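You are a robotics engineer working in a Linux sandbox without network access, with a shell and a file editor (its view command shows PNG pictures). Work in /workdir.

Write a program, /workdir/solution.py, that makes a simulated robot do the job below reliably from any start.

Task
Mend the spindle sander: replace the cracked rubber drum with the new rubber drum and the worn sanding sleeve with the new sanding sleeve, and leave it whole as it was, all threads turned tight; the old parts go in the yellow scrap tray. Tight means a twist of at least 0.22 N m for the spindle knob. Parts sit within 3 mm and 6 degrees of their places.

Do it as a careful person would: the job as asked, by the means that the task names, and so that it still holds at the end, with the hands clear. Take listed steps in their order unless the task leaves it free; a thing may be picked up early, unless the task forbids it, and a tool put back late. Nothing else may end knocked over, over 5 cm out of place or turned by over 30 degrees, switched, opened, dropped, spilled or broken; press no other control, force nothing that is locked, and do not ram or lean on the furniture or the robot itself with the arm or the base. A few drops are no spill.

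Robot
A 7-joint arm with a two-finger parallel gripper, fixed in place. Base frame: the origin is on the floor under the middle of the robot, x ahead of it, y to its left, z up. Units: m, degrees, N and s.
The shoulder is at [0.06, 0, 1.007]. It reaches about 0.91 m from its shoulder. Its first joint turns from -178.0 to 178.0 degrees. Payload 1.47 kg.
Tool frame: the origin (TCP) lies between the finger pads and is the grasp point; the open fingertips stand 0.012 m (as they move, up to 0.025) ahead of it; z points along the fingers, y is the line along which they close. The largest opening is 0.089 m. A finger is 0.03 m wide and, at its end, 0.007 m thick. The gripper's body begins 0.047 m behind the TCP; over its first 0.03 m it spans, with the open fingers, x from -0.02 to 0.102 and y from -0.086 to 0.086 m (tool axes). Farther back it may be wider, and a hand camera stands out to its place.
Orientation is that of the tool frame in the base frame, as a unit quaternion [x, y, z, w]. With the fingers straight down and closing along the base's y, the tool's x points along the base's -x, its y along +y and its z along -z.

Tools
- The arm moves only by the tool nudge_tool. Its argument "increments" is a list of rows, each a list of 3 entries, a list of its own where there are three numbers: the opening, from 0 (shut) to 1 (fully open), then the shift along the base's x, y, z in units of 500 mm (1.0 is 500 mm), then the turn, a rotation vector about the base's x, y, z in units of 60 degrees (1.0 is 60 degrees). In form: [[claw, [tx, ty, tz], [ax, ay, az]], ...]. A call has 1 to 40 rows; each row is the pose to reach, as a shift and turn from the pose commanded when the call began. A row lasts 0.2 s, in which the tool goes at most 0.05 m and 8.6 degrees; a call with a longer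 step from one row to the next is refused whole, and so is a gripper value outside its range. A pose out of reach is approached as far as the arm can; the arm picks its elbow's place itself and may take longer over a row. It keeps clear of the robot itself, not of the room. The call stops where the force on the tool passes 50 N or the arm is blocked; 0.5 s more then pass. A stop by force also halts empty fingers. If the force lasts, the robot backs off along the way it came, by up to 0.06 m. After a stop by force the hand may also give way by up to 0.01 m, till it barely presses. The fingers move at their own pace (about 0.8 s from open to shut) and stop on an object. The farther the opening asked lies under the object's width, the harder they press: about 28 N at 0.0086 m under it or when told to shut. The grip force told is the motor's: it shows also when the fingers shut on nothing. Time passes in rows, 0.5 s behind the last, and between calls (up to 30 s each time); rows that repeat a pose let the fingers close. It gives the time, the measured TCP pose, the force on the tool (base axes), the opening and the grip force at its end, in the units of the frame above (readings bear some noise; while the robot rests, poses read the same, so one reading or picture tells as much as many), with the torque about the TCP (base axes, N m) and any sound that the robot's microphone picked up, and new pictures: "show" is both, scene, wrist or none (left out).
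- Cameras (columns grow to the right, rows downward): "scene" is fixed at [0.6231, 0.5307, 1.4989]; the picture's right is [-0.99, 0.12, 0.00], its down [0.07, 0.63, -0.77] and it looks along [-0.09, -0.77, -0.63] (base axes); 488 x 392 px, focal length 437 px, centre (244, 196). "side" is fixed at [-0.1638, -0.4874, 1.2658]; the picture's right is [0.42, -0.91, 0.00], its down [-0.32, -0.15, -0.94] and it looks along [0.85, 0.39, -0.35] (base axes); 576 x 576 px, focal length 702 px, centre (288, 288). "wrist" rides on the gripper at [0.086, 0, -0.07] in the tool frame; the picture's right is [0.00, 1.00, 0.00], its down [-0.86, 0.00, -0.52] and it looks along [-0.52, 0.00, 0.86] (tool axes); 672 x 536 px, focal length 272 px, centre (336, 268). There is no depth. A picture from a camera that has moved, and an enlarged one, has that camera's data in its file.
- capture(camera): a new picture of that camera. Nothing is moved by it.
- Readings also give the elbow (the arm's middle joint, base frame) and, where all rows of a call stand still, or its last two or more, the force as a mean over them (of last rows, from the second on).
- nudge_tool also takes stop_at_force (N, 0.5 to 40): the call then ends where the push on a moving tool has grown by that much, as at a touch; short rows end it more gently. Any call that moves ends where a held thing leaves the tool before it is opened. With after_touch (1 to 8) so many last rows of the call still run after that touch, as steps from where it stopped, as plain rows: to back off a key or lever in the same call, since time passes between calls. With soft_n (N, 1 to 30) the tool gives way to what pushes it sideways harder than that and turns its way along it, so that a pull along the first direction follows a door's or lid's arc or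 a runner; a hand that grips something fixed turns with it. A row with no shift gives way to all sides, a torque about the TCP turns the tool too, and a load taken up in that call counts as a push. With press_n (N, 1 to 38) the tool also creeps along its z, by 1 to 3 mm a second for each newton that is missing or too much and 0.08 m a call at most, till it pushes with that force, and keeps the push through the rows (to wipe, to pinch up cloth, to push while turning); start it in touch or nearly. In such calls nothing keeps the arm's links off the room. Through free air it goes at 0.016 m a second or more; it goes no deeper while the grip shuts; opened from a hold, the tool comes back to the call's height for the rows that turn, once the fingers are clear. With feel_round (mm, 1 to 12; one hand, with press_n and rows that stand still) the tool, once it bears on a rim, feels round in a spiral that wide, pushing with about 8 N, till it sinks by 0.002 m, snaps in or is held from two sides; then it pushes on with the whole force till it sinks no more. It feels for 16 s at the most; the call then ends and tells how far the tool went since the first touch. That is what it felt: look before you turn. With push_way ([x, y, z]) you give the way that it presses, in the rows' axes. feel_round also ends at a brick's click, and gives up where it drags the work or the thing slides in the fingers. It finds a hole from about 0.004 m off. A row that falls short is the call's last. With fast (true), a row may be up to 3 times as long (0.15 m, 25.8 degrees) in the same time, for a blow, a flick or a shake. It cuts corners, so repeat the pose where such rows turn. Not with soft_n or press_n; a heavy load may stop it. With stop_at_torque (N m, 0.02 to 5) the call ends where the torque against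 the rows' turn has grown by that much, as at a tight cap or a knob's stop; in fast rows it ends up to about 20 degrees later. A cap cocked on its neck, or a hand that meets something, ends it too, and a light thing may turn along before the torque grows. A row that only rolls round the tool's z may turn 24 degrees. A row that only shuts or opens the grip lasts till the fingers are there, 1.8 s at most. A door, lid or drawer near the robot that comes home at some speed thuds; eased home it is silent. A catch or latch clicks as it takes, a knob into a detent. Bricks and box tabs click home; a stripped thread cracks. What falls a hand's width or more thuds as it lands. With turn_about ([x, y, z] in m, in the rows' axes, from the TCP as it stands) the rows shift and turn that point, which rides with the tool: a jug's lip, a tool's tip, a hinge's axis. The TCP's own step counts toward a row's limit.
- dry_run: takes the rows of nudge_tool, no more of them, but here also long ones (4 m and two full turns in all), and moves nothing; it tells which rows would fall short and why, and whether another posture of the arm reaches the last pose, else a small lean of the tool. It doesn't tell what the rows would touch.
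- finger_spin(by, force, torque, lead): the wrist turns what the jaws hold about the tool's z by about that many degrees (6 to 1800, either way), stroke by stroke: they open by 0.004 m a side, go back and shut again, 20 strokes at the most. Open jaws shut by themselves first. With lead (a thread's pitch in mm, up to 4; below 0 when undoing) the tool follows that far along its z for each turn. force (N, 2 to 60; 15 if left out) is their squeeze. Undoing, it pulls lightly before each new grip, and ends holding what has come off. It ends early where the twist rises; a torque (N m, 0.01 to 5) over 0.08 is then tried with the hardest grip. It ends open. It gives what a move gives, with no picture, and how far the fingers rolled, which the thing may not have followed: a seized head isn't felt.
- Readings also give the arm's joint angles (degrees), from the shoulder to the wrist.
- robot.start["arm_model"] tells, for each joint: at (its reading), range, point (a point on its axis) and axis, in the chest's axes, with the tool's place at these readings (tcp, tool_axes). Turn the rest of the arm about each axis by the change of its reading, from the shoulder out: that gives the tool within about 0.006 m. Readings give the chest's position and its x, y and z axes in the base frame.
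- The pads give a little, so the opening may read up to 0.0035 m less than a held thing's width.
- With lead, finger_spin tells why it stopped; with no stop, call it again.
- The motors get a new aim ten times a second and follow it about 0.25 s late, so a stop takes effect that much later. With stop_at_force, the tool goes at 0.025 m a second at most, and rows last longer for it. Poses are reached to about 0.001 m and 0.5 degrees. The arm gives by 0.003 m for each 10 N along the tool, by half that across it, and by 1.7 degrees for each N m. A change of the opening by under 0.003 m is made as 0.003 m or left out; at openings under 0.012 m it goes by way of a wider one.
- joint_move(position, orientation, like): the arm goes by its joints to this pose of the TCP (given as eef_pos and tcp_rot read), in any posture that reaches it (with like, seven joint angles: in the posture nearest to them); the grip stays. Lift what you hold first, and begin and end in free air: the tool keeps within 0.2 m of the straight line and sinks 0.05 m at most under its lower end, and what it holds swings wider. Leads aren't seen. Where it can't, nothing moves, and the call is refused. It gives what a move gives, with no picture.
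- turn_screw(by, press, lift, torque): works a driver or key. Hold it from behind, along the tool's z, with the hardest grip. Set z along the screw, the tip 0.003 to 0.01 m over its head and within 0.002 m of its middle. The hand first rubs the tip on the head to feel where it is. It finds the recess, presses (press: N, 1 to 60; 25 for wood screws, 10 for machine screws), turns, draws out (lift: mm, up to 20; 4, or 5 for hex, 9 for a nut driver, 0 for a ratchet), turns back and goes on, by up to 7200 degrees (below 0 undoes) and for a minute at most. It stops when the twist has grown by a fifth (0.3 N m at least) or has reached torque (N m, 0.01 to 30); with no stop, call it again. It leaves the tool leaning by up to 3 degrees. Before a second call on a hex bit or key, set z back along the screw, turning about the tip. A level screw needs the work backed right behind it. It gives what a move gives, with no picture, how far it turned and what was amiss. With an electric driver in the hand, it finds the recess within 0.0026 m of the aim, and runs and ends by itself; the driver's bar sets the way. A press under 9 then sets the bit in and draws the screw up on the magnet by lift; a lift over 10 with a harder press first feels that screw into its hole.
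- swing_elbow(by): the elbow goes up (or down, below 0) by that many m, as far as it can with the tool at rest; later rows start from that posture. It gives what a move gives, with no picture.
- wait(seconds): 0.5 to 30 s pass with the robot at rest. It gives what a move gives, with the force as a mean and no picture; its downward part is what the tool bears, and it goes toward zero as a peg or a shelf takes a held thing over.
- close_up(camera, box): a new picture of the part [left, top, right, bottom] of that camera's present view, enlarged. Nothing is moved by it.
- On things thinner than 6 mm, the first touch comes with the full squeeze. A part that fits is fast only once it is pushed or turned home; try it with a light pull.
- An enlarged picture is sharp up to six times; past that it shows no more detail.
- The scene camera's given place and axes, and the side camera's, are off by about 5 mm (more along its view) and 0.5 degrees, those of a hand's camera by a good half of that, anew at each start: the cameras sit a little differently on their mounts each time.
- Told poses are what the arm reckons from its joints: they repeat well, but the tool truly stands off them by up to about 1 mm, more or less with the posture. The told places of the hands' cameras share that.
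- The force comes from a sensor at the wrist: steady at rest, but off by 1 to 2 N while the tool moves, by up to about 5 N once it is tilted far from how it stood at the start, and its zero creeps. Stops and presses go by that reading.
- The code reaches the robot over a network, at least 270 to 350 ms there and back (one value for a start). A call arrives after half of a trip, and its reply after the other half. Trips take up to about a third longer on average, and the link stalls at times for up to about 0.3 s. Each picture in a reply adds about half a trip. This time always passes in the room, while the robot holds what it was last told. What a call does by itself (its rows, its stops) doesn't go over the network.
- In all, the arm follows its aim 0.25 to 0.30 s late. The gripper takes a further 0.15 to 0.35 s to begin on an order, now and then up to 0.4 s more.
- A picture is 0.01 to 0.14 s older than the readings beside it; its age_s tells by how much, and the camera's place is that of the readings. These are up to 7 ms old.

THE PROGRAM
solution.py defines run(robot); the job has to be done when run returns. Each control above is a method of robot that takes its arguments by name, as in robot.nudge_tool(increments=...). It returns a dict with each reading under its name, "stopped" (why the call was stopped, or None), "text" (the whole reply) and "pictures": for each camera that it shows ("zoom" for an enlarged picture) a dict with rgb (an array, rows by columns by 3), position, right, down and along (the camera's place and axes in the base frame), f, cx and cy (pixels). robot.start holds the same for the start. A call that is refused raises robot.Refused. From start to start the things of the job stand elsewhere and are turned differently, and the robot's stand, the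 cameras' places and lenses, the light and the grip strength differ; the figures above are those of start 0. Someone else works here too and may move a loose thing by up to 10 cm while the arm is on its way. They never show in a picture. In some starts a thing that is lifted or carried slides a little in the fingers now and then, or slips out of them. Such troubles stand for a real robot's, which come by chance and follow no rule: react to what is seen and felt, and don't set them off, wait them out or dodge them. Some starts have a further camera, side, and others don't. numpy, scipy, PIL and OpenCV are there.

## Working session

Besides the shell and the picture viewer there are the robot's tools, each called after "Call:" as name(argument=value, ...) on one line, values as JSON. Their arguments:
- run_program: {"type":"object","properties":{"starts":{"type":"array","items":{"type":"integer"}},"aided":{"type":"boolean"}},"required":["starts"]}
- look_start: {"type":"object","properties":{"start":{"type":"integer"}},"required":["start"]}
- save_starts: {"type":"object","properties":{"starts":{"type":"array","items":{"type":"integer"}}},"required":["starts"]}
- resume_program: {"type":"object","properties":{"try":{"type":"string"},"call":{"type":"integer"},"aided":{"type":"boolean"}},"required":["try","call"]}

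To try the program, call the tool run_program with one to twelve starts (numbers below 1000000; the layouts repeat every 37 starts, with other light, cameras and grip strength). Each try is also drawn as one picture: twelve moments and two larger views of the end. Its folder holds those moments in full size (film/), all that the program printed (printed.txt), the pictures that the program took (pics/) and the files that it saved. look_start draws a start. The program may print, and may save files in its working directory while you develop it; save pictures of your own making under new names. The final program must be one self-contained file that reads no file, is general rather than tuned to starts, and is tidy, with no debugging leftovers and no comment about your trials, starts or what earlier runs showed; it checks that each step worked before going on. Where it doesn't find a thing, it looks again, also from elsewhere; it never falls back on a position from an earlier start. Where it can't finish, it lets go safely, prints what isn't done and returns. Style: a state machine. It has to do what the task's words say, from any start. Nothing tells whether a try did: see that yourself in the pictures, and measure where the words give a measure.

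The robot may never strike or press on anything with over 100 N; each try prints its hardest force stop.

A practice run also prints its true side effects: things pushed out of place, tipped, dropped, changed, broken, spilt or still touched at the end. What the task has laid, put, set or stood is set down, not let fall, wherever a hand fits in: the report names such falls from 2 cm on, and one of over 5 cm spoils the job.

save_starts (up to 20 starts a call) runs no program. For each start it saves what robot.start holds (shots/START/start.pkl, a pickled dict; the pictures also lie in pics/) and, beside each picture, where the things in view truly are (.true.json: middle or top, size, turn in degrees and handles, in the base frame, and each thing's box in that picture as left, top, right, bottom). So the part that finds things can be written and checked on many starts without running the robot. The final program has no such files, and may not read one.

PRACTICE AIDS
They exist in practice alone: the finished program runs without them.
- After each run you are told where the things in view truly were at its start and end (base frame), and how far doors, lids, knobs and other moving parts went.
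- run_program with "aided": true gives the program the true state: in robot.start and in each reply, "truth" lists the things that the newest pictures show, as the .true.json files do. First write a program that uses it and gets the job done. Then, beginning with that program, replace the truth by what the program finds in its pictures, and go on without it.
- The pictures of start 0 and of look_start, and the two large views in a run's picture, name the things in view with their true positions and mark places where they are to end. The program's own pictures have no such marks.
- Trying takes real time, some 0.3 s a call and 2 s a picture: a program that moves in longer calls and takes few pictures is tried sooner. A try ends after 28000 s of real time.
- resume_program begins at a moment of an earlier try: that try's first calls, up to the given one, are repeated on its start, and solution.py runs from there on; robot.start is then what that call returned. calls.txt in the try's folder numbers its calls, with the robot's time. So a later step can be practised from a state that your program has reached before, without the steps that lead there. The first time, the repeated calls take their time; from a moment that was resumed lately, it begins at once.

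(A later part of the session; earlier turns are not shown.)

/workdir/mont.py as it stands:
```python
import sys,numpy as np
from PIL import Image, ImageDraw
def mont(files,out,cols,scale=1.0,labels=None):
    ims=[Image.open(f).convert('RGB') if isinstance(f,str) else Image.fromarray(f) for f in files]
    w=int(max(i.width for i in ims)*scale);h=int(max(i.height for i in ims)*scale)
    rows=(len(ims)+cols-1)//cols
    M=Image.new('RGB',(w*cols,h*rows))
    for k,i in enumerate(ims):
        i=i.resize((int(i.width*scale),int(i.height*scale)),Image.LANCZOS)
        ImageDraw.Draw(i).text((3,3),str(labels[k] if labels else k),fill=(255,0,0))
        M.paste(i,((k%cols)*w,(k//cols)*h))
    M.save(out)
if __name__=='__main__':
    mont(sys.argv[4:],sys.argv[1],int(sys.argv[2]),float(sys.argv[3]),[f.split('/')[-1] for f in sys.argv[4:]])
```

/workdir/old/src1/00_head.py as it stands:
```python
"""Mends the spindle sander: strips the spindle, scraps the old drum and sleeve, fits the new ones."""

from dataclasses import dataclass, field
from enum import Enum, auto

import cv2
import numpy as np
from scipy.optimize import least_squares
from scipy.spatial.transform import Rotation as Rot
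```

```bash
cd /workdir && ls && wc -l src/* && cat build.sh && cat devwrap.py && cat dev.py
```

```text
base.py
build.sh
core.py
dev.py
devwrap.py
mont.py
old
pics
runs
shots
solution.py
src
start0
t_cal.py
t_col.py
t_dim.py
t_hand.py
t_knob.py
t_leaf.py
t_plan.py
t_rect.py
t_ring.py
t_sur.py
tab.py
tab2.py
v
   90 src/00_head.py
  167 src/10_shapes.py
  195 src/20_vision.py
  228 src/30_arm.py
  235 src/40_bench.py
   79 src/45_find.py
  439 src/50_repair.py
 1433 total
#!/bin/bash
cd /workdir; cat src/*.py > solution.py
[ "$1" = dev ] && cat devwrap.py >> solution.py
python3 -c "import ast;ast.parse(open('solution.py').read())"; wc -l solution.py


# ======================= development wrapper =======================
import pickle as _pk, time as _tm, traceback as _tb, builtins as _bi
_LOG = open('log.txt', 'w')
def _log(*a): _bi.print(*a, file=_LOG, flush=True)
def print(*a):
    _log('PRINT', *a); _bi.print(*a)
class _G: n = 0; truth = {}; k = 0; rep = None; t = 0
class _Proxy:
    def __init__(s, r): s._r = r; s.start = r.start; s.Refused = r.Refused; _truth(r.start)
    def __getattr__(s, name):
        f = getattr(s._r, name)
        def call(**kw):
            _G.n += 1
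            r = f(**kw); _truth(r)
            if 'eef_pos' in r:
                _G.t = r['time_s']
                inc = kw.get('increments'); o = {k: v for k, v in kw.items() if k not in ('increments', 'like', 'orientation', 'position')}
                tl = Tool(np.array(r['eef_pos']), Rot.from_quat(r['tcp_rot']))
                ex = [l for l in r['text'].split('\n') if not l.startswith(('time_s', 'eef_pos', 'tcp_rot', 'contact_force', 'ft_torque', 'opening', 'grip_force', 'joint angles', 'elbow', 'chest', 'mean force', 'stopped', 'truth')) and l.strip()]
                _log(f"#{_G.n} {r['time_s']:.1f} {name[:6]} {len(inc) if inc else ''} {o or ''} p{r['eef_pos']} h{tl.heading:.0f} l{angle_between(tl.axes[2], -UP):.1f} F{r['contact_force']} Tz{r['ft_torque'][2]} op{r['opening']} g{r['grip_force']} j{[round(j) for j in r['joint angles']]}", ('STOP ' + r['stopped'][:150]) if r['stopped'] else '', ex or '')
            else:
                for p in r['pictures'].values(): p['call'] = _G.n
                _log(f'#{_G.n} {name}')
            return r
        return call
def _truth(r):
    for t in r.get('truth') or []:
        o = _G.truth.get(t['name']); _G.truth[t['name']] = t
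        if o and 'centre' in t and _G.rep and (t['name'] != _G.rep.name) and (np.linalg.norm(np.subtract(o['centre'], t['centre'])) > 0.0025):
            _log('   MOVED', t['name'], o['centre'], '->', t['centre'], t.get('tilt'))
_vi = View.__init__
def _vinit(s, picture, mount=np.zeros(6)):
    _vi(s, picture, mount); s.call = picture.get('call', 0)
View.__init__ = _vinit
_match = match
def match(views, shape, guess, freedoms, allowed=None, keep=3):
    import sys
    t = _tm.process_time(); m = _match(views, shape, guess, freedoms, allowed, keep); t = _tm.process_time() - t
    who = sys._getframe(1).f_code.co_name
    name = next((n for n in SHAPES if SHAPES[n] is shape), 'scrap tray' if shape is TRAY else 'sander leaflet' if shape is LEAFLET else 'plate' if shape is PLATE else 'insert')
    if m.pose is None: return m
    _G.k += 1
    tr = _G.truth.get(name); o = ''
    if tr and 'centre' in tr: o = f"err{((m.pose.centre - tr['centre']) * 1000).round(1)} truetilt {tr.get('tilt')}"
    _log(f"   M{_G.k} v{[v.call for v in views]} {who} {name} s{m.score:.2f} c{views[0].colour_score(shape, m.pose.stacked())[0]:.2f} at{m.pose.centre.round(4)} d{((m.pose.centre - guess.centre) * 1000).round(1)} tilt{m.pose.tilt:.1f} dt{angle_between(m.pose.axis, guess.axis):.1f} spin{m.pose.spin:.0f} {o} {t:.1f}s")
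    v = views[0]; im = (255 * (v.rgb / 255.) ** 0.6).astype(np.uint8).copy(); im[v.free == 0] //= 2
    for pts, vis in shape.outline(m.pose.stacked(), v.eye):
        for (x, y), k in zip(v.project(pts)[0], vis[0]):
            if k and abs(x) < 3000 and abs(y) < 3000: cv2.circle(im, (int(x * 16), int(y * 16)), 18, (0, 255, 0), -1, cv2.LINE_AA, 4)
    cv2.putText(im, f'M{_G.k} #{v.call} {who} {m.score:.2f}', (5, 525), 0, 0.7, (255, 255, 0), 2)
    if who != 'insert_rim' and (m.score > 0.2 or who.startswith('measure')): cv2.imwrite(f'm{_G.k:03d}.jpg', im[..., ::-1], [1, 80])
    _REC.append(dict(k=_G.k, who=who, name=name, calls=[v.call for v in views], guess=vars(guess), pose=vars(m.pose), score=m.score, truth=tr,
                     mount=_G.rep.arm.mount, tool=(_G.rep.arm.pose.position, _G.rep.arm.pose.turn.as_quat()), opening=_G.rep.arm.reply['opening']))
    return m
_REC = []
_cal = calibrate
def calibrate(views, centre):
    m, c = _cal(views, centre); k = _G.truth.get('spindle knob')
    _log('   CAL', (m[:3] * 1000).round(2), np.degrees(m[3:]).round(2), c.round(5), ((c - at_height(k['centre'], 0.824)) * 1000).round(2) if k else '')
    return m, c
def _trace(name):
    f = getattr(Repair, name)
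    def g(self):
        _log(f'== {name.upper()} {self.name} t={_G.t} next call {_G.n + 1}')
        _pk.dump(dict(state=name, insert=self.insert, bench=None if self.bench is None else {k: (vars(v) if isinstance(v, Pose) else {a: vars(b) for a, b in v.items()} if isinstance(v, dict) else v) for k, v in vars(self.bench).items()},
                      left=len(self.steps), held=self.held and vars(self.held), holding=self.arm.holding, opening=self.arm.opening, mount=self.arm.mount, last_seen=self.last_seen, knob_free=self.knob_free),
                 open(f'state_{_G.n:04d}_{name}.pkl', 'wb'))
        return f(self)
    setattr(Repair, name, g)
for _s in State:
    if _s is not State.END: _trace(_s.name.lower())
def run(robot):
    t = _tm.process_time()
    try:
        _G.rep = Repair(_Proxy(robot)); _G.rep.run()
    except Exception:
        print(_tb.format_exc()[-1500:])
    _log('END', _G.t, 'cpu', _tm.process_time() - t); _pk.dump(_REC, open('rec.pkl', 'wb'))
import glob,pickle,json,numpy as np,cv2
def source(): return ''.join(open(f).read() for f in sorted(glob.glob('/workdir/src/*.py')))
open('/workdir/core.py','w').write(source())
from core import *
from mont import mont
def loadp(f):
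    d=pickle.load(open(f,'rb')); return list(d['pictures'].values())[0],d
def loadpng(f):
    p=json.load(open(f[:-4]+'.json')); p['rgb']=cv2.imread(f)[...,::-1].copy(); return p
def tru(d,n):
    for t in d['truth']:
        if t['name']==n: return t
def draw(view,shape,pose,im=None,gamma=0.6,col=(0,255,0)):
    if im is None: im=(255*(view.rgb/255.)**gamma).astype(np.uint8).copy()
    for pts,vis in shape.outline(pose.stacked(),view.eye):
        for (u,v),k in zip(view.project(pts)[0],vis[0]):
            if k and abs(u)<3000 and abs(v)<3000: cv2.circle(im,(int(round(u*16)),int(round(v*16))),16,col,-1,cv2.LINE_AA,4)
    return im
```

```bash
cd /workdir && cat src/00_head.py src/10_shapes.py
```

```text
"""Mends the spindle sander: strips the spindle, scraps the old drum and sleeve, fits the new ones.

Lengths are in metres, angles in degrees, forces in newtons; places are in the robot's base frame.
"""

from dataclasses import dataclass, field, replace
from enum import Enum, auto

import cv2
import numpy as np
from scipy.optimize import least_squares
from scipy.spatial.transform import Rotation as Rot


class Setback(Exception):
    """A step did not go as meant; the state machine decides how to go on."""


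# ---------------------------------------------------------------------------
# Geometry
# ---------------------------------------------------------------------------

EAST, NORTH, UP = np.eye(3)


def wrap(degrees):
    return (degrees + 180.0) % 360.0 - 180.0


def unit(v):
    return v / np.maximum(np.linalg.norm(v, axis=-1, keepdims=True), 1e-12)


def level(degrees):
    """The level unit vector(s) with this heading."""
    a = np.radians(degrees)
    return np.stack([np.cos(a), np.sin(a), np.zeros_like(a)], axis=-1)


def heading_of(v):
    return np.degrees(np.arctan2(v[..., 1], v[..., 0]))


def angle_between(a, b):
    return float(np.degrees(np.arctan2(np.linalg.norm(np.cross(a, b)), np.dot(a, b))))


def turn_between(a, b):
    """The shortest rotation that takes direction a to direction b."""
    return Rot.from_rotvec(unit(np.cross(a, b)) * angle_between(a, b), degrees=True)


def level_gap(a, b):
    return np.hypot(a[..., 0] - b[..., 0], a[..., 1] - b[..., 1])


def at_height(point, z):
    return np.array([point[0], point[1], z])


def grid(*axes):
    return np.stack(np.meshgrid(*axes, indexing="ij"), axis=-1).reshape(-1, len(axes))


def span(half, step):
    n = int(round(half / step))
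    return np.arange(-n, n + 1) * step


@dataclass
class Pose:
    """Where a thing is: its middle, its own axis and its turn about that axis.

    The matcher stacks many poses along a first array axis."""
    centre: np.ndarray
    axis: np.ndarray = field(default_factory=UP.copy)
    spin: float = 0.0

    @property
    def tilt(self):
        return angle_between(self.axis, UP)

    def offset(self, along, across, up=0.0):
        return self.centre + along * level(self.spin) + across * level(self.spin + 90.0) + up * UP

    def stacked(self):
        return Pose(self.centre[None], self.axis[None], np.array([self.spin]))

    def __getitem__(self, index):
        return Pose(self.centre[index], self.axis[index], self.spin[index])


# ---------------------------------------------------------------------------
# What the things look like
# ---------------------------------------------------------------------------

# Each colour is a test on brightness, log(red / green) and log(green / blue).
COLOURS = {
    "insert red": lambda lum, rg, gb: (rg > 0.2) & (gb < 0.16) & (gb < 0.4 * rg) & (lum > 40),
    "abrasive red": lambda lum, rg, gb: (rg > 0.42) & (gb > 0.08),
    "black": lambda lum, rg, gb: (abs(rg) < 0.22) & (abs(gb) < 0.2) & (rg + gb < 0.24) & (lum < 85),
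    "grey": lambda lum, rg, gb: (abs(rg) < 0.2) & (abs(gb) < 0.2) & (rg + gb < 0.24) & (lum < 150),
    "steel": lambda lum, rg, gb: (abs(rg) < 0.2) & (abs(gb) < 0.2) & (rg + gb < 0.24) & (lum > 60),
    "paper": lambda lum, rg, gb: (abs(rg) < 0.2) & (abs(gb) < 0.22) & (rg + gb < 0.3) & (lum > 60),
    "tan": lambda lum, rg, gb: (rg > -0.02) & (rg < 0.33) & (gb > 0.08) & (gb < 0.5),
    "yellow": lambda lum, rg, gb: (rg > -0.05) & (rg < 0.5) & (gb > 0.42),
}


@dataclass
class Round:
    """A turned part: a tube, or a knob with six lobes whose edges are the `rings` (radius, height).

    It is gripped `squeeze` under its width, with the fingertips `grip_height` over its foot; on the
    spindle its foot sits `seat` over the sander's plate."""
    radius: float
    height: float
    bore: float
    colour: str
    squeeze: float
    grip_height: float
    seat: float
    lobe: float = 0.0
    rings: tuple = None

    ANGLES = np.linspace(-np.pi, np.pi, 48, endpoint=False)

    def __post_init__(self):
        self.width = 2 * self.radius
        self.rings = self.rings or ((self.radius, -self.height / 2), (self.radius, self.height / 2))

    def _frame(self, poses, eye):
        to_eye = eye - poses.centre
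        rise = np.sum(to_eye * poses.axis, axis=1, keepdims=True)
        out = to_eye - rise * poses.axis
        near = unit(out)
        facing = np.arccos(np.minimum(self.radius / np.linalg.norm(out, axis=1, keepdims=True), 1.0))
        return rise, near, np.cross(poses.axis, near), facing

    @staticmethod
    def _points(poses, near, side, radius, angle, height):
        return (poses.centre[:, None] + (radius * np.cos(angle))[..., None] * near[:, None]
                + (radius * np.sin(angle))[..., None] * side[:, None]
                + np.asarray(height)[..., None] * poses.axis[:, None])

    def outline(self, poses, eye):
        """The edges seen from the eye, as (points, visibility) for each curve."""
        rise, near, side, facing = self._frame(poses, eye)
        low, high = self.rings[0][1], self.rings[-1][1]
        waves = self.lobe * np.cos(6 * (self.ANGLES - np.radians(poses.spin - heading_of(near))[:, None]))
        curves = []
        for radius, height in self.rings:
            shown = (rise < low) if height == low else (rise > high) & (height == high)
            curves.append((self._points(poses, near, side, radius + waves, self.ANGLES, height),
                           shown | (abs(self.ANGLES) < facing)))
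            if self.bore and shown.any():
                angles = self.ANGLES[::1 if self.bore > 0.01 else 2]
                curves.append((self._points(poses, near, side, self.bore, angles, height),
                               shown & np.ones(len(angles), bool)))
        if not self.lobe:
            heights = np.linspace(low, high, 2 + max(2, int((high - low) / 0.003)))[1:-1]
            for sign in (-1, 1):
                curves.append((self._points(poses, near, side, self.radius, sign * facing, heights),
                               (facing > 0.2) & np.ones(len(heights), bool)))
        return curves

    def patches(self, poses, eye):
        """Points of the surface that faces the eye, with the colour due there."""
        rise, near, side, facing = self._frame(poses, eye)
        low, high = self.rings[0][1], self.rings[-1][1]
        if self.height > 0.03:
            share, height = grid(np.linspace(-0.7, 0.7, 4), np.linspace(low, high, 7)[1:-1]).T
            points = self._points(poses, near, side, 0.9 * self.radius, share * facing, height)
        else:
            points = self._points(poses, near, side, 0.35 * self.bore + 0.65 * self.radius,
                                  self.ANGLES[::3], np.where(rise > 0, high, low))
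        return [(points, self.colour)]

    def surface(self, pose):
        """Points spread over the part, for tests of clearance."""
        turn = turn_between(UP, pose.axis)
        rim = np.vstack([np.zeros(3), self.radius * level(np.arange(0.0, 360.0, 30.0))])
        return pose.centre + turn.apply(np.vstack([rim + z * self.height * UP for z in (-0.5, 0.0, 0.5)]))

    def underside(self, axis):
        """How far the part reaches below its middle."""
        return abs(axis[2]) * self.height / 2 + np.hypot(axis[0], axis[1]) * self.radius


@dataclass
class Panel:
    """A rectangle with rounded-off corners, level or raised about its length by `slope` degrees."""
    length: float
    width: float
    colour: str
    corner: float = 0.0
    slope: float = 0.0

    def _points(self, poses, along, across):
        a = np.radians(self.slope)
        second = level(poses.spin + 90.0) * np.cos(a) + UP * np.sin(a)
        return (poses.centre[:, None] + along[:, None] * level(poses.spin)[:, None]
                + across[:, None] * second[:, None])

    def outline(self, poses, eye):
        run, fixed = np.linspace(-1, 1, 20), np.ones(20)
        x, y = self.length / 2, self.width / 2
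        sides = [(run * (x - self.corner), fixed * y * s) for s in (-1, 1)]
        sides += [(fixed * x * s, run * (y - self.corner)) for s in (-1, 1)]
        return [(self._points(poses, *side), np.ones((len(poses.centre), 20), bool)) for side in sides]

    def patches(self, poses, eye):
        along, across = grid(span(0.42, 0.21) * self.length, span(0.42, 0.21) * self.width).T
        return [(self._points(poses, along, across), self.colour)]


@dataclass
class Insert:
    """The red ring that is let into the sander's plate round the spindle."""
    radius: float

    CIRCLE = level(np.arange(0.0, 360.0, 5.0))

    def outline(self, poses, eye):
        points = poses.centre[:, None] + self.radius * self.CIRCLE
        return [(points, np.ones(points.shape[:2], bool))]

    def patches(self, poses, eye):
        centre, circle = poses.centre[:, None], self.CIRCLE[::4]
        return [(centre + 0.82 * self.radius * circle, "insert red"),
                (centre + np.vstack([0.045 * circle, 0.07 * circle]), "steel")]


INSERT = Insert(0.0359)
PLATE = Panel(0.18, 0.16, "steel", corner=0.004)
TRAY = Panel(0.108, 0.148, "yellow", corner=0.012)
LEAFLET = Panel(0.42, 0.304, "paper", slope=60.0)

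SHAPES = {
    "spindle knob": Round(0.0186, 0.022, 0.0, "black", 0.012, 0.003, 0.090, lobe=0.001,
                          rings=((0.0189, -0.003), (0.0189, 0.0077), (0.0161, 0.0099))),
    "spindle spacer": Round(0.011, 0.016, 0.0064, "yellow", 0.012, 0.003, 0.074),
    "top flange": Round(0.019, 0.011, 0.0064, "steel", 0.012, 0.003, 0.063),
    "worn sanding sleeve": Round(0.0177, 0.0588, 0.0165, "tan", 0.006, 0.038, 0.003),
    "cracked rubber drum": Round(0.0157, 0.059, 0.0064, "grey", 0.010, 0.038, 0.003),
    "new rubber drum": Round(0.0157, 0.059, 0.0064, "black", 0.006, 0.038, 0.003),
    "new sanding sleeve": Round(0.0177, 0.0588, 0.0165, "abrasive red", 0.006, 0.038, 0.003),
}
KNOB, SPACER, FLANGE, OLD_SLEEVE, OLD_DRUM, NEW_DRUM, NEW_SLEEVE = SHAPES

USUAL_PLATE_HEIGHT = 0.824  # a first guess only: the survey measures it
SANDER_HEIGHT = 0.084       # from the bench to the plate
SHAFT_RADIUS = 0.006
STUD_TOP = 0.103            # over the plate
THREAD_RUN = 0.007          # how far the knob travels on its thread
THREAD_PITCH_MM = 1.25
TRAY_FLOOR, TRAY_RIM = 0.004, 0.030
```

```bash
cd /workdir && cat src/20_vision.py
```

```text
# ---------------------------------------------------------------------------
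# Pictures, and matching shapes to them
# ---------------------------------------------------------------------------

class View:
    """A picture with its camera. `mount` corrects the told camera by a shift and a turn in its own axes."""

    def __init__(self, picture, mount=np.zeros(6)):
        told = np.column_stack([picture["right"], picture["down"], picture["along"]])
        self.told_axes = Rot.from_matrix(told).as_matrix()
        self.told_eye = np.array(picture["position"], float)
        self.rgb = np.asarray(picture["rgb"])
        self.f = float(picture["f"])
        self.middle = np.array([picture["cx"], picture["cy"]]) - 0.5
        self.free = np.ones(self.rgb.shape[:2], np.uint8)
        self._maps = {}
        self.remount(mount)

    def remount(self, mount):
        self.eye = self.told_eye + self.told_axes @ mount[:3]
        self.axes = self.told_axes @ Rot.from_rotvec(mount[3:]).as_matrix()

    def project(self, points):
        q = (points - self.eye) @ self.axes
        return q[..., :2] / np.maximum(q[..., 2:], 0.005) * self.f + self.middle

    def on_plane(self, pixels, z):
        """Where the rays through these pixels meet the level plane at height z."""
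        rays = np.column_stack([(pixels - self.middle) / self.f, np.ones(len(pixels))]) @ self.axes.T
        return self.eye + rays * ((z - self.eye[2]) / np.minimum(rays[:, 2:], -1e-3))

    def pixel_size(self, point):
        return max(float(np.linalg.norm(point - self.eye)), 0.02) / self.f

    def hide(self, corners):
        """Leaves out of account the part of the picture that a convex body covers."""
        pixels = np.clip(self.project(corners), -5000, 5000).astype(np.int32)
        cv2.fillConvexPoly(self.free, cv2.convexHull(pixels), 0)

    @staticmethod
    def sample(image, pixels):
        pixels = pixels.astype(np.float32)
        return cv2.remap(image, pixels[..., 0], pixels[..., 1], cv2.INTER_LINEAR)

    def colour(self, name):
        if name not in self._maps:
            rgb = cv2.GaussianBlur(self.rgb.astype(np.float32), (0, 0), 0.8) + 4.0
            r, g, b = cv2.split(np.log(rgb))
            self._maps[name] = (COLOURS[name](rgb.mean(axis=2), r - g, g - b) * self.free).astype(np.float32)
        return self._maps[name]

    def edges(self, blur):
        """The edge field as (cos, sin) of twice the normal's angle; near 1 long on any clear edge."""
        if 0 not in self._maps:
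            image = cv2.GaussianBlur(np.log(self.rgb.astype(np.float32) + 20.0), (0, 0), 1.0)
            dx, dy = cv2.Sobel(image, -1, 1, 0), cv2.Sobel(image, -1, 0, 1)
            xx, yy, xy = (dx * dx).sum(axis=2), (dy * dy).sum(axis=2), (dx * dy).sum(axis=2)
            peak = cv2.dilate(xx + yy, np.ones((5, 5), np.uint8)) + 6.0 * np.median(xx + yy) + 0.004
            self._maps[0] = np.dstack([xx - yy, 2 * xy]) * (self.free / peak)[..., None].astype(np.float32)
        if blur not in self._maps:
            self._maps[blur] = cv2.GaussianBlur(self._maps[0], (0, 0), blur) * np.float32(np.hypot(1, blur))
        return self._maps[blur]

    def edge_score(self, shape, poses, blur):
        total = count = 0.0
        for points, visible in shape.outline(poses, self.eye):
            pixels = self.project(points)
            tx, ty = np.moveaxis(unit(np.gradient(pixels, axis=1)), -1, 0)
            found = self.sample(self.edges(blur), pixels)
            along = found[..., 0] * (ty * ty - tx * tx) - found[..., 1] * 2 * tx * ty
            total = total + (np.maximum(along, -0.2) * visible).sum(axis=1)
            count = count + visible.sum(axis=1)
        return total / count

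    def colour_score(self, shape, poses):
        return np.prod([self.sample(self.colour(name), self.project(points)).mean(axis=1)
                        for points, name in shape.patches(poses, self.eye)], axis=0)


@dataclass
class Freedom:
    """One way in which a pose may differ from a guess: by a shift, a tilt or a spin.

    It is tried out to `reach` either way, step by step; each step from the guess costs `toll`."""
    reach: float
    step: float
    shift: np.ndarray = field(default_factory=lambda: np.zeros(3))
    tilt: np.ndarray = field(default_factory=lambda: np.zeros(3))
    spin: float = 0.0
    toll: float = 0.0


def sliding(reach, step):
    return [Freedom(reach, step, shift=EAST), Freedom(reach, step, shift=NORTH)]


def spinning(reach, step):
    return [Freedom(reach, step, spin=1.0)]


@dataclass
class Match:
    pose: Pose = None
    score: float = 0.0

    def __lt__(self, other):
        return self.score < other.score


def match(views, shape, guess, freedoms, allowed=None, keep=3):
    """The pose near the guess in which the shape agrees best with the pictures.

    The poses on the grid of the freedoms are sifted by colour and by blurred edges; the best few are
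    refined on ever sharper edges. Rows of parameters count in steps."""
    moves = np.array([np.r_[f.shift, f.tilt, f.spin] * f.step for f in freedoms])
    tolls = np.array([f.toll for f in freedoms])

    def place(rows):
        change = rows @ moves
        axes = Rot.from_rotvec(change[:, 3:6], degrees=True).apply(guess.axis)
        return Pose(guess.centre + change[:, :3], axes, guess.spin + change[:, 6])

    def colour(rows):
        poses = place(rows)
        return np.mean([view.colour_score(shape, poses) for view in views], axis=0)

    def rate(rows, blur):
        poses = place(rows)
        return np.mean([view.edge_score(shape, poses, blur) * (0.5 + 0.5 * view.colour_score(shape, poses))
                        for view in views], axis=0) - abs(rows) @ tolls

    def in_chunks(function, rows, *more):
        return np.concatenate([function(rows[i:i + 2000], *more) for i in range(0, len(rows), 2000)])

    seeds = grid(*[span(f.reach / f.step, 1.0) for f in freedoms])
    shares = in_chunks(colour, seeds)
    seeds = seeds[shares > max(0.12, 0.4 * shares.max())]
    if allowed and len(seeds):
        seeds = seeds[in_chunks(lambda rows: allowed(place(rows)), seeds)]
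    if not len(seeds):
        return Match()

    pixels = freedoms[0].step / views[0].pixel_size(guess.centre)
    blurs = [b for b in (8, 4, 2, 1) if b <= max(1.0, 0.8 * pixels)] + [0.5, 0.5]
    scores = in_chunks(rate, seeds, blurs[0])
    random, size, best = np.random.default_rng(0), len(freedoms), Match()
    for _ in range(keep):
        if scores.max() == -np.inf:
            break
        row, spread = seeds[np.argmax(scores)], np.eye(size)
        scores[np.all(abs(seeds - row) <= 2.5, axis=1)] = -np.inf
        for blur in np.repeat(blurs, 3):
            rows = np.vstack([row, random.multivariate_normal(row, spread, 40 * size)])
            rated = rate(rows, blur)
            elite = rows[np.argsort(-rated)[:5 * size]]
            spread = 0.25 * spread + 0.9 * (elite - row).T @ (elite - row) / len(elite)
            row = elite[0]
        best = max(best, Match(place(row[None])[0], float(rated.max())))
    return best


def insert_rim(view, centre):
    """Pixels on the outer edge of the red insert, to a fraction of a pixel."""
    found = match([view], INSERT, Pose(centre), sliding(0.012, 0.001) + [Freedom(0.006, 0.003, shift=UP)], keep=1)
    if found.score < 0.2:
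        return np.zeros((0, 2))
    rim = view.project(found.pose.centre + INSERT.radius * level(np.arange(0.0, 360.0, 2.0)))
    outward = unit(rim - view.project(found.pose.centre))
    offsets = span(4.0, 0.25)
    green = cv2.GaussianBlur(view.rgb[..., 1].astype(np.float32), (0, 0), 1.0)
    across = view.sample(green, rim[:, None] + offsets[:, None] * outward[:, None])
    rise = np.maximum(np.gradient(across, axis=1), 1e-3) ** 3
    inside = view.sample(view.colour("insert red"), (rim - 7 * outward)[None])[0]
    outside = view.sample(view.colour("steel"), (rim + 7 * outward)[None])[0]
    return (rim + outward * (rise @ offsets / rise.sum(axis=1))[:, None])[inside * outside > 0.5]


def calibrate(views, centre):
    """The wrist camera's mount and the insert's middle that agree best with all views of the insert."""
    rims = [insert_rim(view, centre) for view in views]
    if sum(len(rim) > 40 for rim in rims) < 4:
        raise Setback("the sander's insert is not seen clearly")

    def misfit(x):
        """The mount's departure from the told one, and the rim's in mm with stray pixels damped."""
        gaps = [x[3:6] / 0.003, x[6:] / np.radians(0.3)]
        for view, rim in zip(views, rims):
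            view.remount(x[3:])
            gaps.append(0.2 * np.arcsinh((level_gap(view.on_plane(rim, x[2]), x[:3]) - INSERT.radius) / 0.0002))
        return np.concatenate(gaps)

    best = least_squares(misfit, np.r_[centre, np.zeros(6)], x_scale=0.001).x
    return best[3:], best[:3]
```

```bash
cd /workdir && cat src/30_arm.py
```

```text
# ---------------------------------------------------------------------------
# The hand and the arm
# ---------------------------------------------------------------------------

FULL_OPENING = 0.089
SPARE_OPENING = 0.018   # the fingers open this much wider than a part
PAD = 0.012             # the middle of the pads, ahead of the TCP
FINGERTIP = 0.0245      # ahead of the TCP, with a part in the grip
FINGER_WIDTH = 0.030
WRIST_BACK, WRIST_ASIDE = 0.247, 0.076  # from the TCP to the arm's wrist
WRIST_REACH = 0.637     # from the shoulder
MOST_ROLL = 140.0       # of the hand, from facing straight away from the robot


def finger_boxes(opening):
    """The fingers and their links in the tool frame, each as its x, y and z range."""
    gap = opening / 2
    return [box for s in (-1, 1) for box in (
        ((-0.015, 0.015), (s * gap, s * (gap + 0.008)), (FINGERTIP - 0.030, FINGERTIP)),
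        ((-0.016, 0.016), (s * gap, s * (gap + 0.026)), (FINGERTIP - 0.062, FINGERTIP - 0.032)),
        ((-0.018, 0.018), (s * gap, s * (gap + 0.042)), (-0.090, FINGERTIP - 0.056)))]


PALM_BOX = ((-0.024, 0.024), (-0.055, 0.055), (-0.075, -0.047))
BODY_BOXES = [((-0.038, 0.038), (-0.055, 0.055), (-0.150, -0.080)),
              ((-0.060, 0.070), (-0.018, 0.018), (-0.125, -0.088)),
              ((0.066, 0.106), (-0.018, 0.018), (-0.102, -0.060)),
              ((-0.045, 0.045), (-0.045, 0.045), (-0.290, -0.160))]


def hand_points(opening):
    """Points spread over the hand in the tool frame, closest together near the fingers."""
    spaced = [(box, 0.014) for box in finger_boxes(opening) + [PALM_BOX]] + [(box, 0.035) for box in BODY_BOXES]
    return np.vstack([grid(*[np.linspace(a, b, 2 + int(abs(b - a) / step)) for a, b in box])
                      for box, step in spaced])


@dataclass
class Tool:
    """A pose of the tool frame."""
    position: np.ndarray
    turn: Rot

    @classmethod
    def facing(cls, position, heading, lean=0.0):
        """Fingers down with the camera's side towards the heading; a lean points the fingers that way too."""
        x = level(heading)
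        upright = Rot.from_matrix(np.column_stack([x, np.cross(x, UP), -UP]))
        return cls(position, upright * Rot.from_euler("y", lean, degrees=True))

    @property
    def axes(self):
        return self.turn.as_matrix().T

    @property
    def swing(self):
        return turn_between(-UP, self.axes[2])

    @property
    def heading(self):
        return float(heading_of(self.swing.inv().apply(self.axes[0])))

    def moved(self, shift):
        return Tool(self.position + shift, self.turn)

    def raised_to(self, z):
        return Tool(at_height(self.position, z), self.turn)

    def to_base(self, points):
        return self.position + points @ self.axes

    def carry(self, held):
        """The pose of a thing that has the pose `held` in the tool frame."""
        return Pose(self.to_base(held.centre), held.axis @ self.axes, held.spin + self.heading)

    def relate(self, pose):
        """The pose of a thing in the tool frame."""
        return Pose(self.axes @ (pose.centre - self.position), self.axes @ pose.axis, pose.spin - self.heading)


class Arm:
    """The robot's controls in absolute poses, and its wrist camera."""

    def __init__(self, robot):
        self.robot = robot
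        self.shoulder = np.add(robot.start["chest position"], robot.start["arm_model"]["point"][0])
        self.opening = FULL_OPENING     # as asked
        self.holding = False
        self.mount = np.zeros(6)
        self._note(robot.start)
        self.start_view = View(robot.start["pictures"]["wrist"])
        self.start_pose = self.pose

    def _note(self, reply, aim=None):
        """Keeps the readings. Rows count from the commanded pose, which is reckoned as `aim`."""
        self.reply = reply
        self.pose = Tool(np.array(reply["eef_pos"], float), Rot.from_quat(reply["tcp_rot"]))
        self.aim = self.pose
        if aim and not reply["stopped"]:
            slack = (self.pose.turn * aim.turn.inv()).as_rotvec()
            self.aim = Tool(0.7 * aim.position + 0.3 * self.pose.position, Rot.from_rotvec(0.3 * slack) * aim.turn)
        if self.holding and not self.grips():
            self.holding = False
            raise Setback("it slipped out of the fingers")

    # -- reach --

    def azimuth(self, point):
        return float(heading_of(point - self.shoulder))

    def roll(self, tool):
        """About the angle of the last joint in this pose; the hand can't turn through 180 degrees of it."""
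        roll, joint = wrap(self.azimuth(tool.position) - tool.heading), self.reply["joint angles"][6]
        return roll if abs(roll) < MOST_ROLL + 10.0 else joint + wrap(roll - joint)

    def overreach(self, tool):
        along = tool.axes[2]
        hand = tool.position - WRIST_BACK * along - self.shoulder
        return np.hypot(hand @ along, np.linalg.norm(np.cross(hand, along)) - WRIST_ASIDE) - WRIST_REACH

    def reaches(self, tool):
        return self.overreach(tool) <= 0.0 and abs(wrap(self.azimuth(tool.position) - tool.heading)) <= MOST_ROLL

    def within_reach(self, tool):
        """The pose, drawn towards the robot as far as need be."""
        inward = -0.004 * level(self.azimuth(tool.position))
        while self.overreach(tool) > 0.0 and level_gap(tool.position, self.shoulder) > 0.2:
            tool = tool.moved(inward)
        return tool

    # -- moves --

    def between(self, start, goal, step):
        """Poses along the straight way, turning in the sense that the wrist allows."""
        turn = wrap(self.azimuth(goal.position) - self.azimuth(start.position)) - self.roll(goal) + self.roll(start)
        swings = start.swing.as_rotvec(degrees=True), goal.swing.as_rotvec(degrees=True)
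        shift, swing, heading = goal.position - start.position, swings[1] - swings[0], start.heading
        count = int(np.ceil(max(np.linalg.norm(shift) / step, (abs(turn) + np.linalg.norm(swing)) / 7.5, 1.0)))
        return [Tool(start.position + share * shift, Rot.from_rotvec(swings[0] + share * swing, degrees=True)
                     * Tool.facing(None, heading + share * turn).turn) for share in np.arange(1, count + 1) / count]

    def _row(self, tool):
        shift = (tool.position - self.aim.position) / 0.5
        turn = (tool.turn * self.aim.turn.inv()).as_rotvec(degrees=True) / 60.0
        return [self.opening / FULL_OPENING, shift.tolist(), turn.tolist()]

    def _follow(self, goal, step, **options):
        """Goes straight to the goal; true if the move was stopped on its way."""
        path = self.between(self.aim, goal, step)
        for first in range(0, len(path), 20):
            leg = path[first:first + 20]
            self._note(self.robot.nudge_tool(increments=[self._row(tool) for tool in leg], **options), leg[-1])
            if self.reply["stopped"]:
                return True
        return False

    def move(self, goal, step=0.035):
        if self._follow(goal, step):
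            raise Setback(f"the arm was stopped ({self.reply['stopped']})")

    def settle(self, goal):
        """Goes to the goal, and corrects what the readings show to be left."""
        for _ in range(4):
            self.move(goal, 0.02)
            if (np.linalg.norm(self.pose.position - goal.position) < 0.0005
                    and np.degrees((self.pose.turn * goal.turn.inv()).magnitude()) < 0.6):
                break

    def probe(self, goal, force, step=0.003):
        """Goes slowly to the goal; true if a touch ended the move."""
        return self._follow(goal, step, stop_at_force=force)

    def feel_down(self, radius_mm):
        """Presses down, feeling round for the way in, until the held part sinks no more."""
        self._note(self.robot.nudge_tool(increments=[self._row(self.aim)] * 3, press_n=8.0,
                                         feel_round=radius_mm, push_way=[0.0, 0.0, -1.0]))

    def unfold(self, azimuth):
        """Takes a posture with the elbow up and the hand high, from which plain rows go on smoothly."""
        height = self.shoulder[2] + 0.14
        for distance, roll in grid([0.42, 0.36, 0.48], [90.0, 30.0, -90.0]):
            tool = Tool.facing(at_height(self.shoulder + distance * level(azimuth), height), azimuth - roll)
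            try:
                self._note(self.robot.joint_move(
                    position=tool.position.tolist(), orientation=tool.turn.as_quat().tolist(),
                    like=[azimuth, 0.0, 0.0, 90.0, 0.0, 90.0, float(roll)]))
                return
            except self.robot.Refused:
                continue

    # -- fingers --

    def set_opening(self, opening):
        self.holding = False
        self.opening = opening
        self._note(self.robot.nudge_tool(increments=[self._row(self.aim)]), self.aim)

    def grips(self):
        return self.reply["opening"] > self.opening + 0.0008 and self.reply["grip_force"] > 2.0

    def spin(self, degrees, force, torque):
        """Turns the knob along its thread, stroke by stroke; gives the reason if it ended early."""
        self.holding = False
        self._note(self.robot.finger_spin(by=degrees, force=force, torque=torque,
                                          lead=float(np.copysign(THREAD_PITCH_MM, degrees))))
        self.opening = self.reply["opening"]
        return self.reply["stopped"]

    # -- camera --

    def look(self):
        """The wrist camera's whole picture, with the hand itself left out."""
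        view = View(self.robot.capture(camera="wrist")["pictures"]["wrist"], self.mount)
        for box in finger_boxes(self.reply["opening"]) + [PALM_BOX]:
            view.hide(self.pose.to_base(grid(*box)))
        return view

    def look_at(self, points):
        """An enlarged picture of the place that these points take up."""
        view, size = self.start_view, np.array(self.start_view.rgb.shape[1::-1])
        pixels = view.project(self.start_pose.to_base((points - self.pose.position) @ self.pose.axes.T))
        low, high = pixels.min(axis=0), pixels.max(axis=0)
        half = size * np.clip(np.max((high - low + 30.0) / size), 0.17, 1.0) / 2
        middle = np.clip((low + high) / 2, half, size - half)
        box = np.round(np.r_[middle - half, middle + half]).astype(int).tolist()
        return View(self.robot.close_up(camera="wrist", box=box)["pictures"]["zoom"], self.mount)
```

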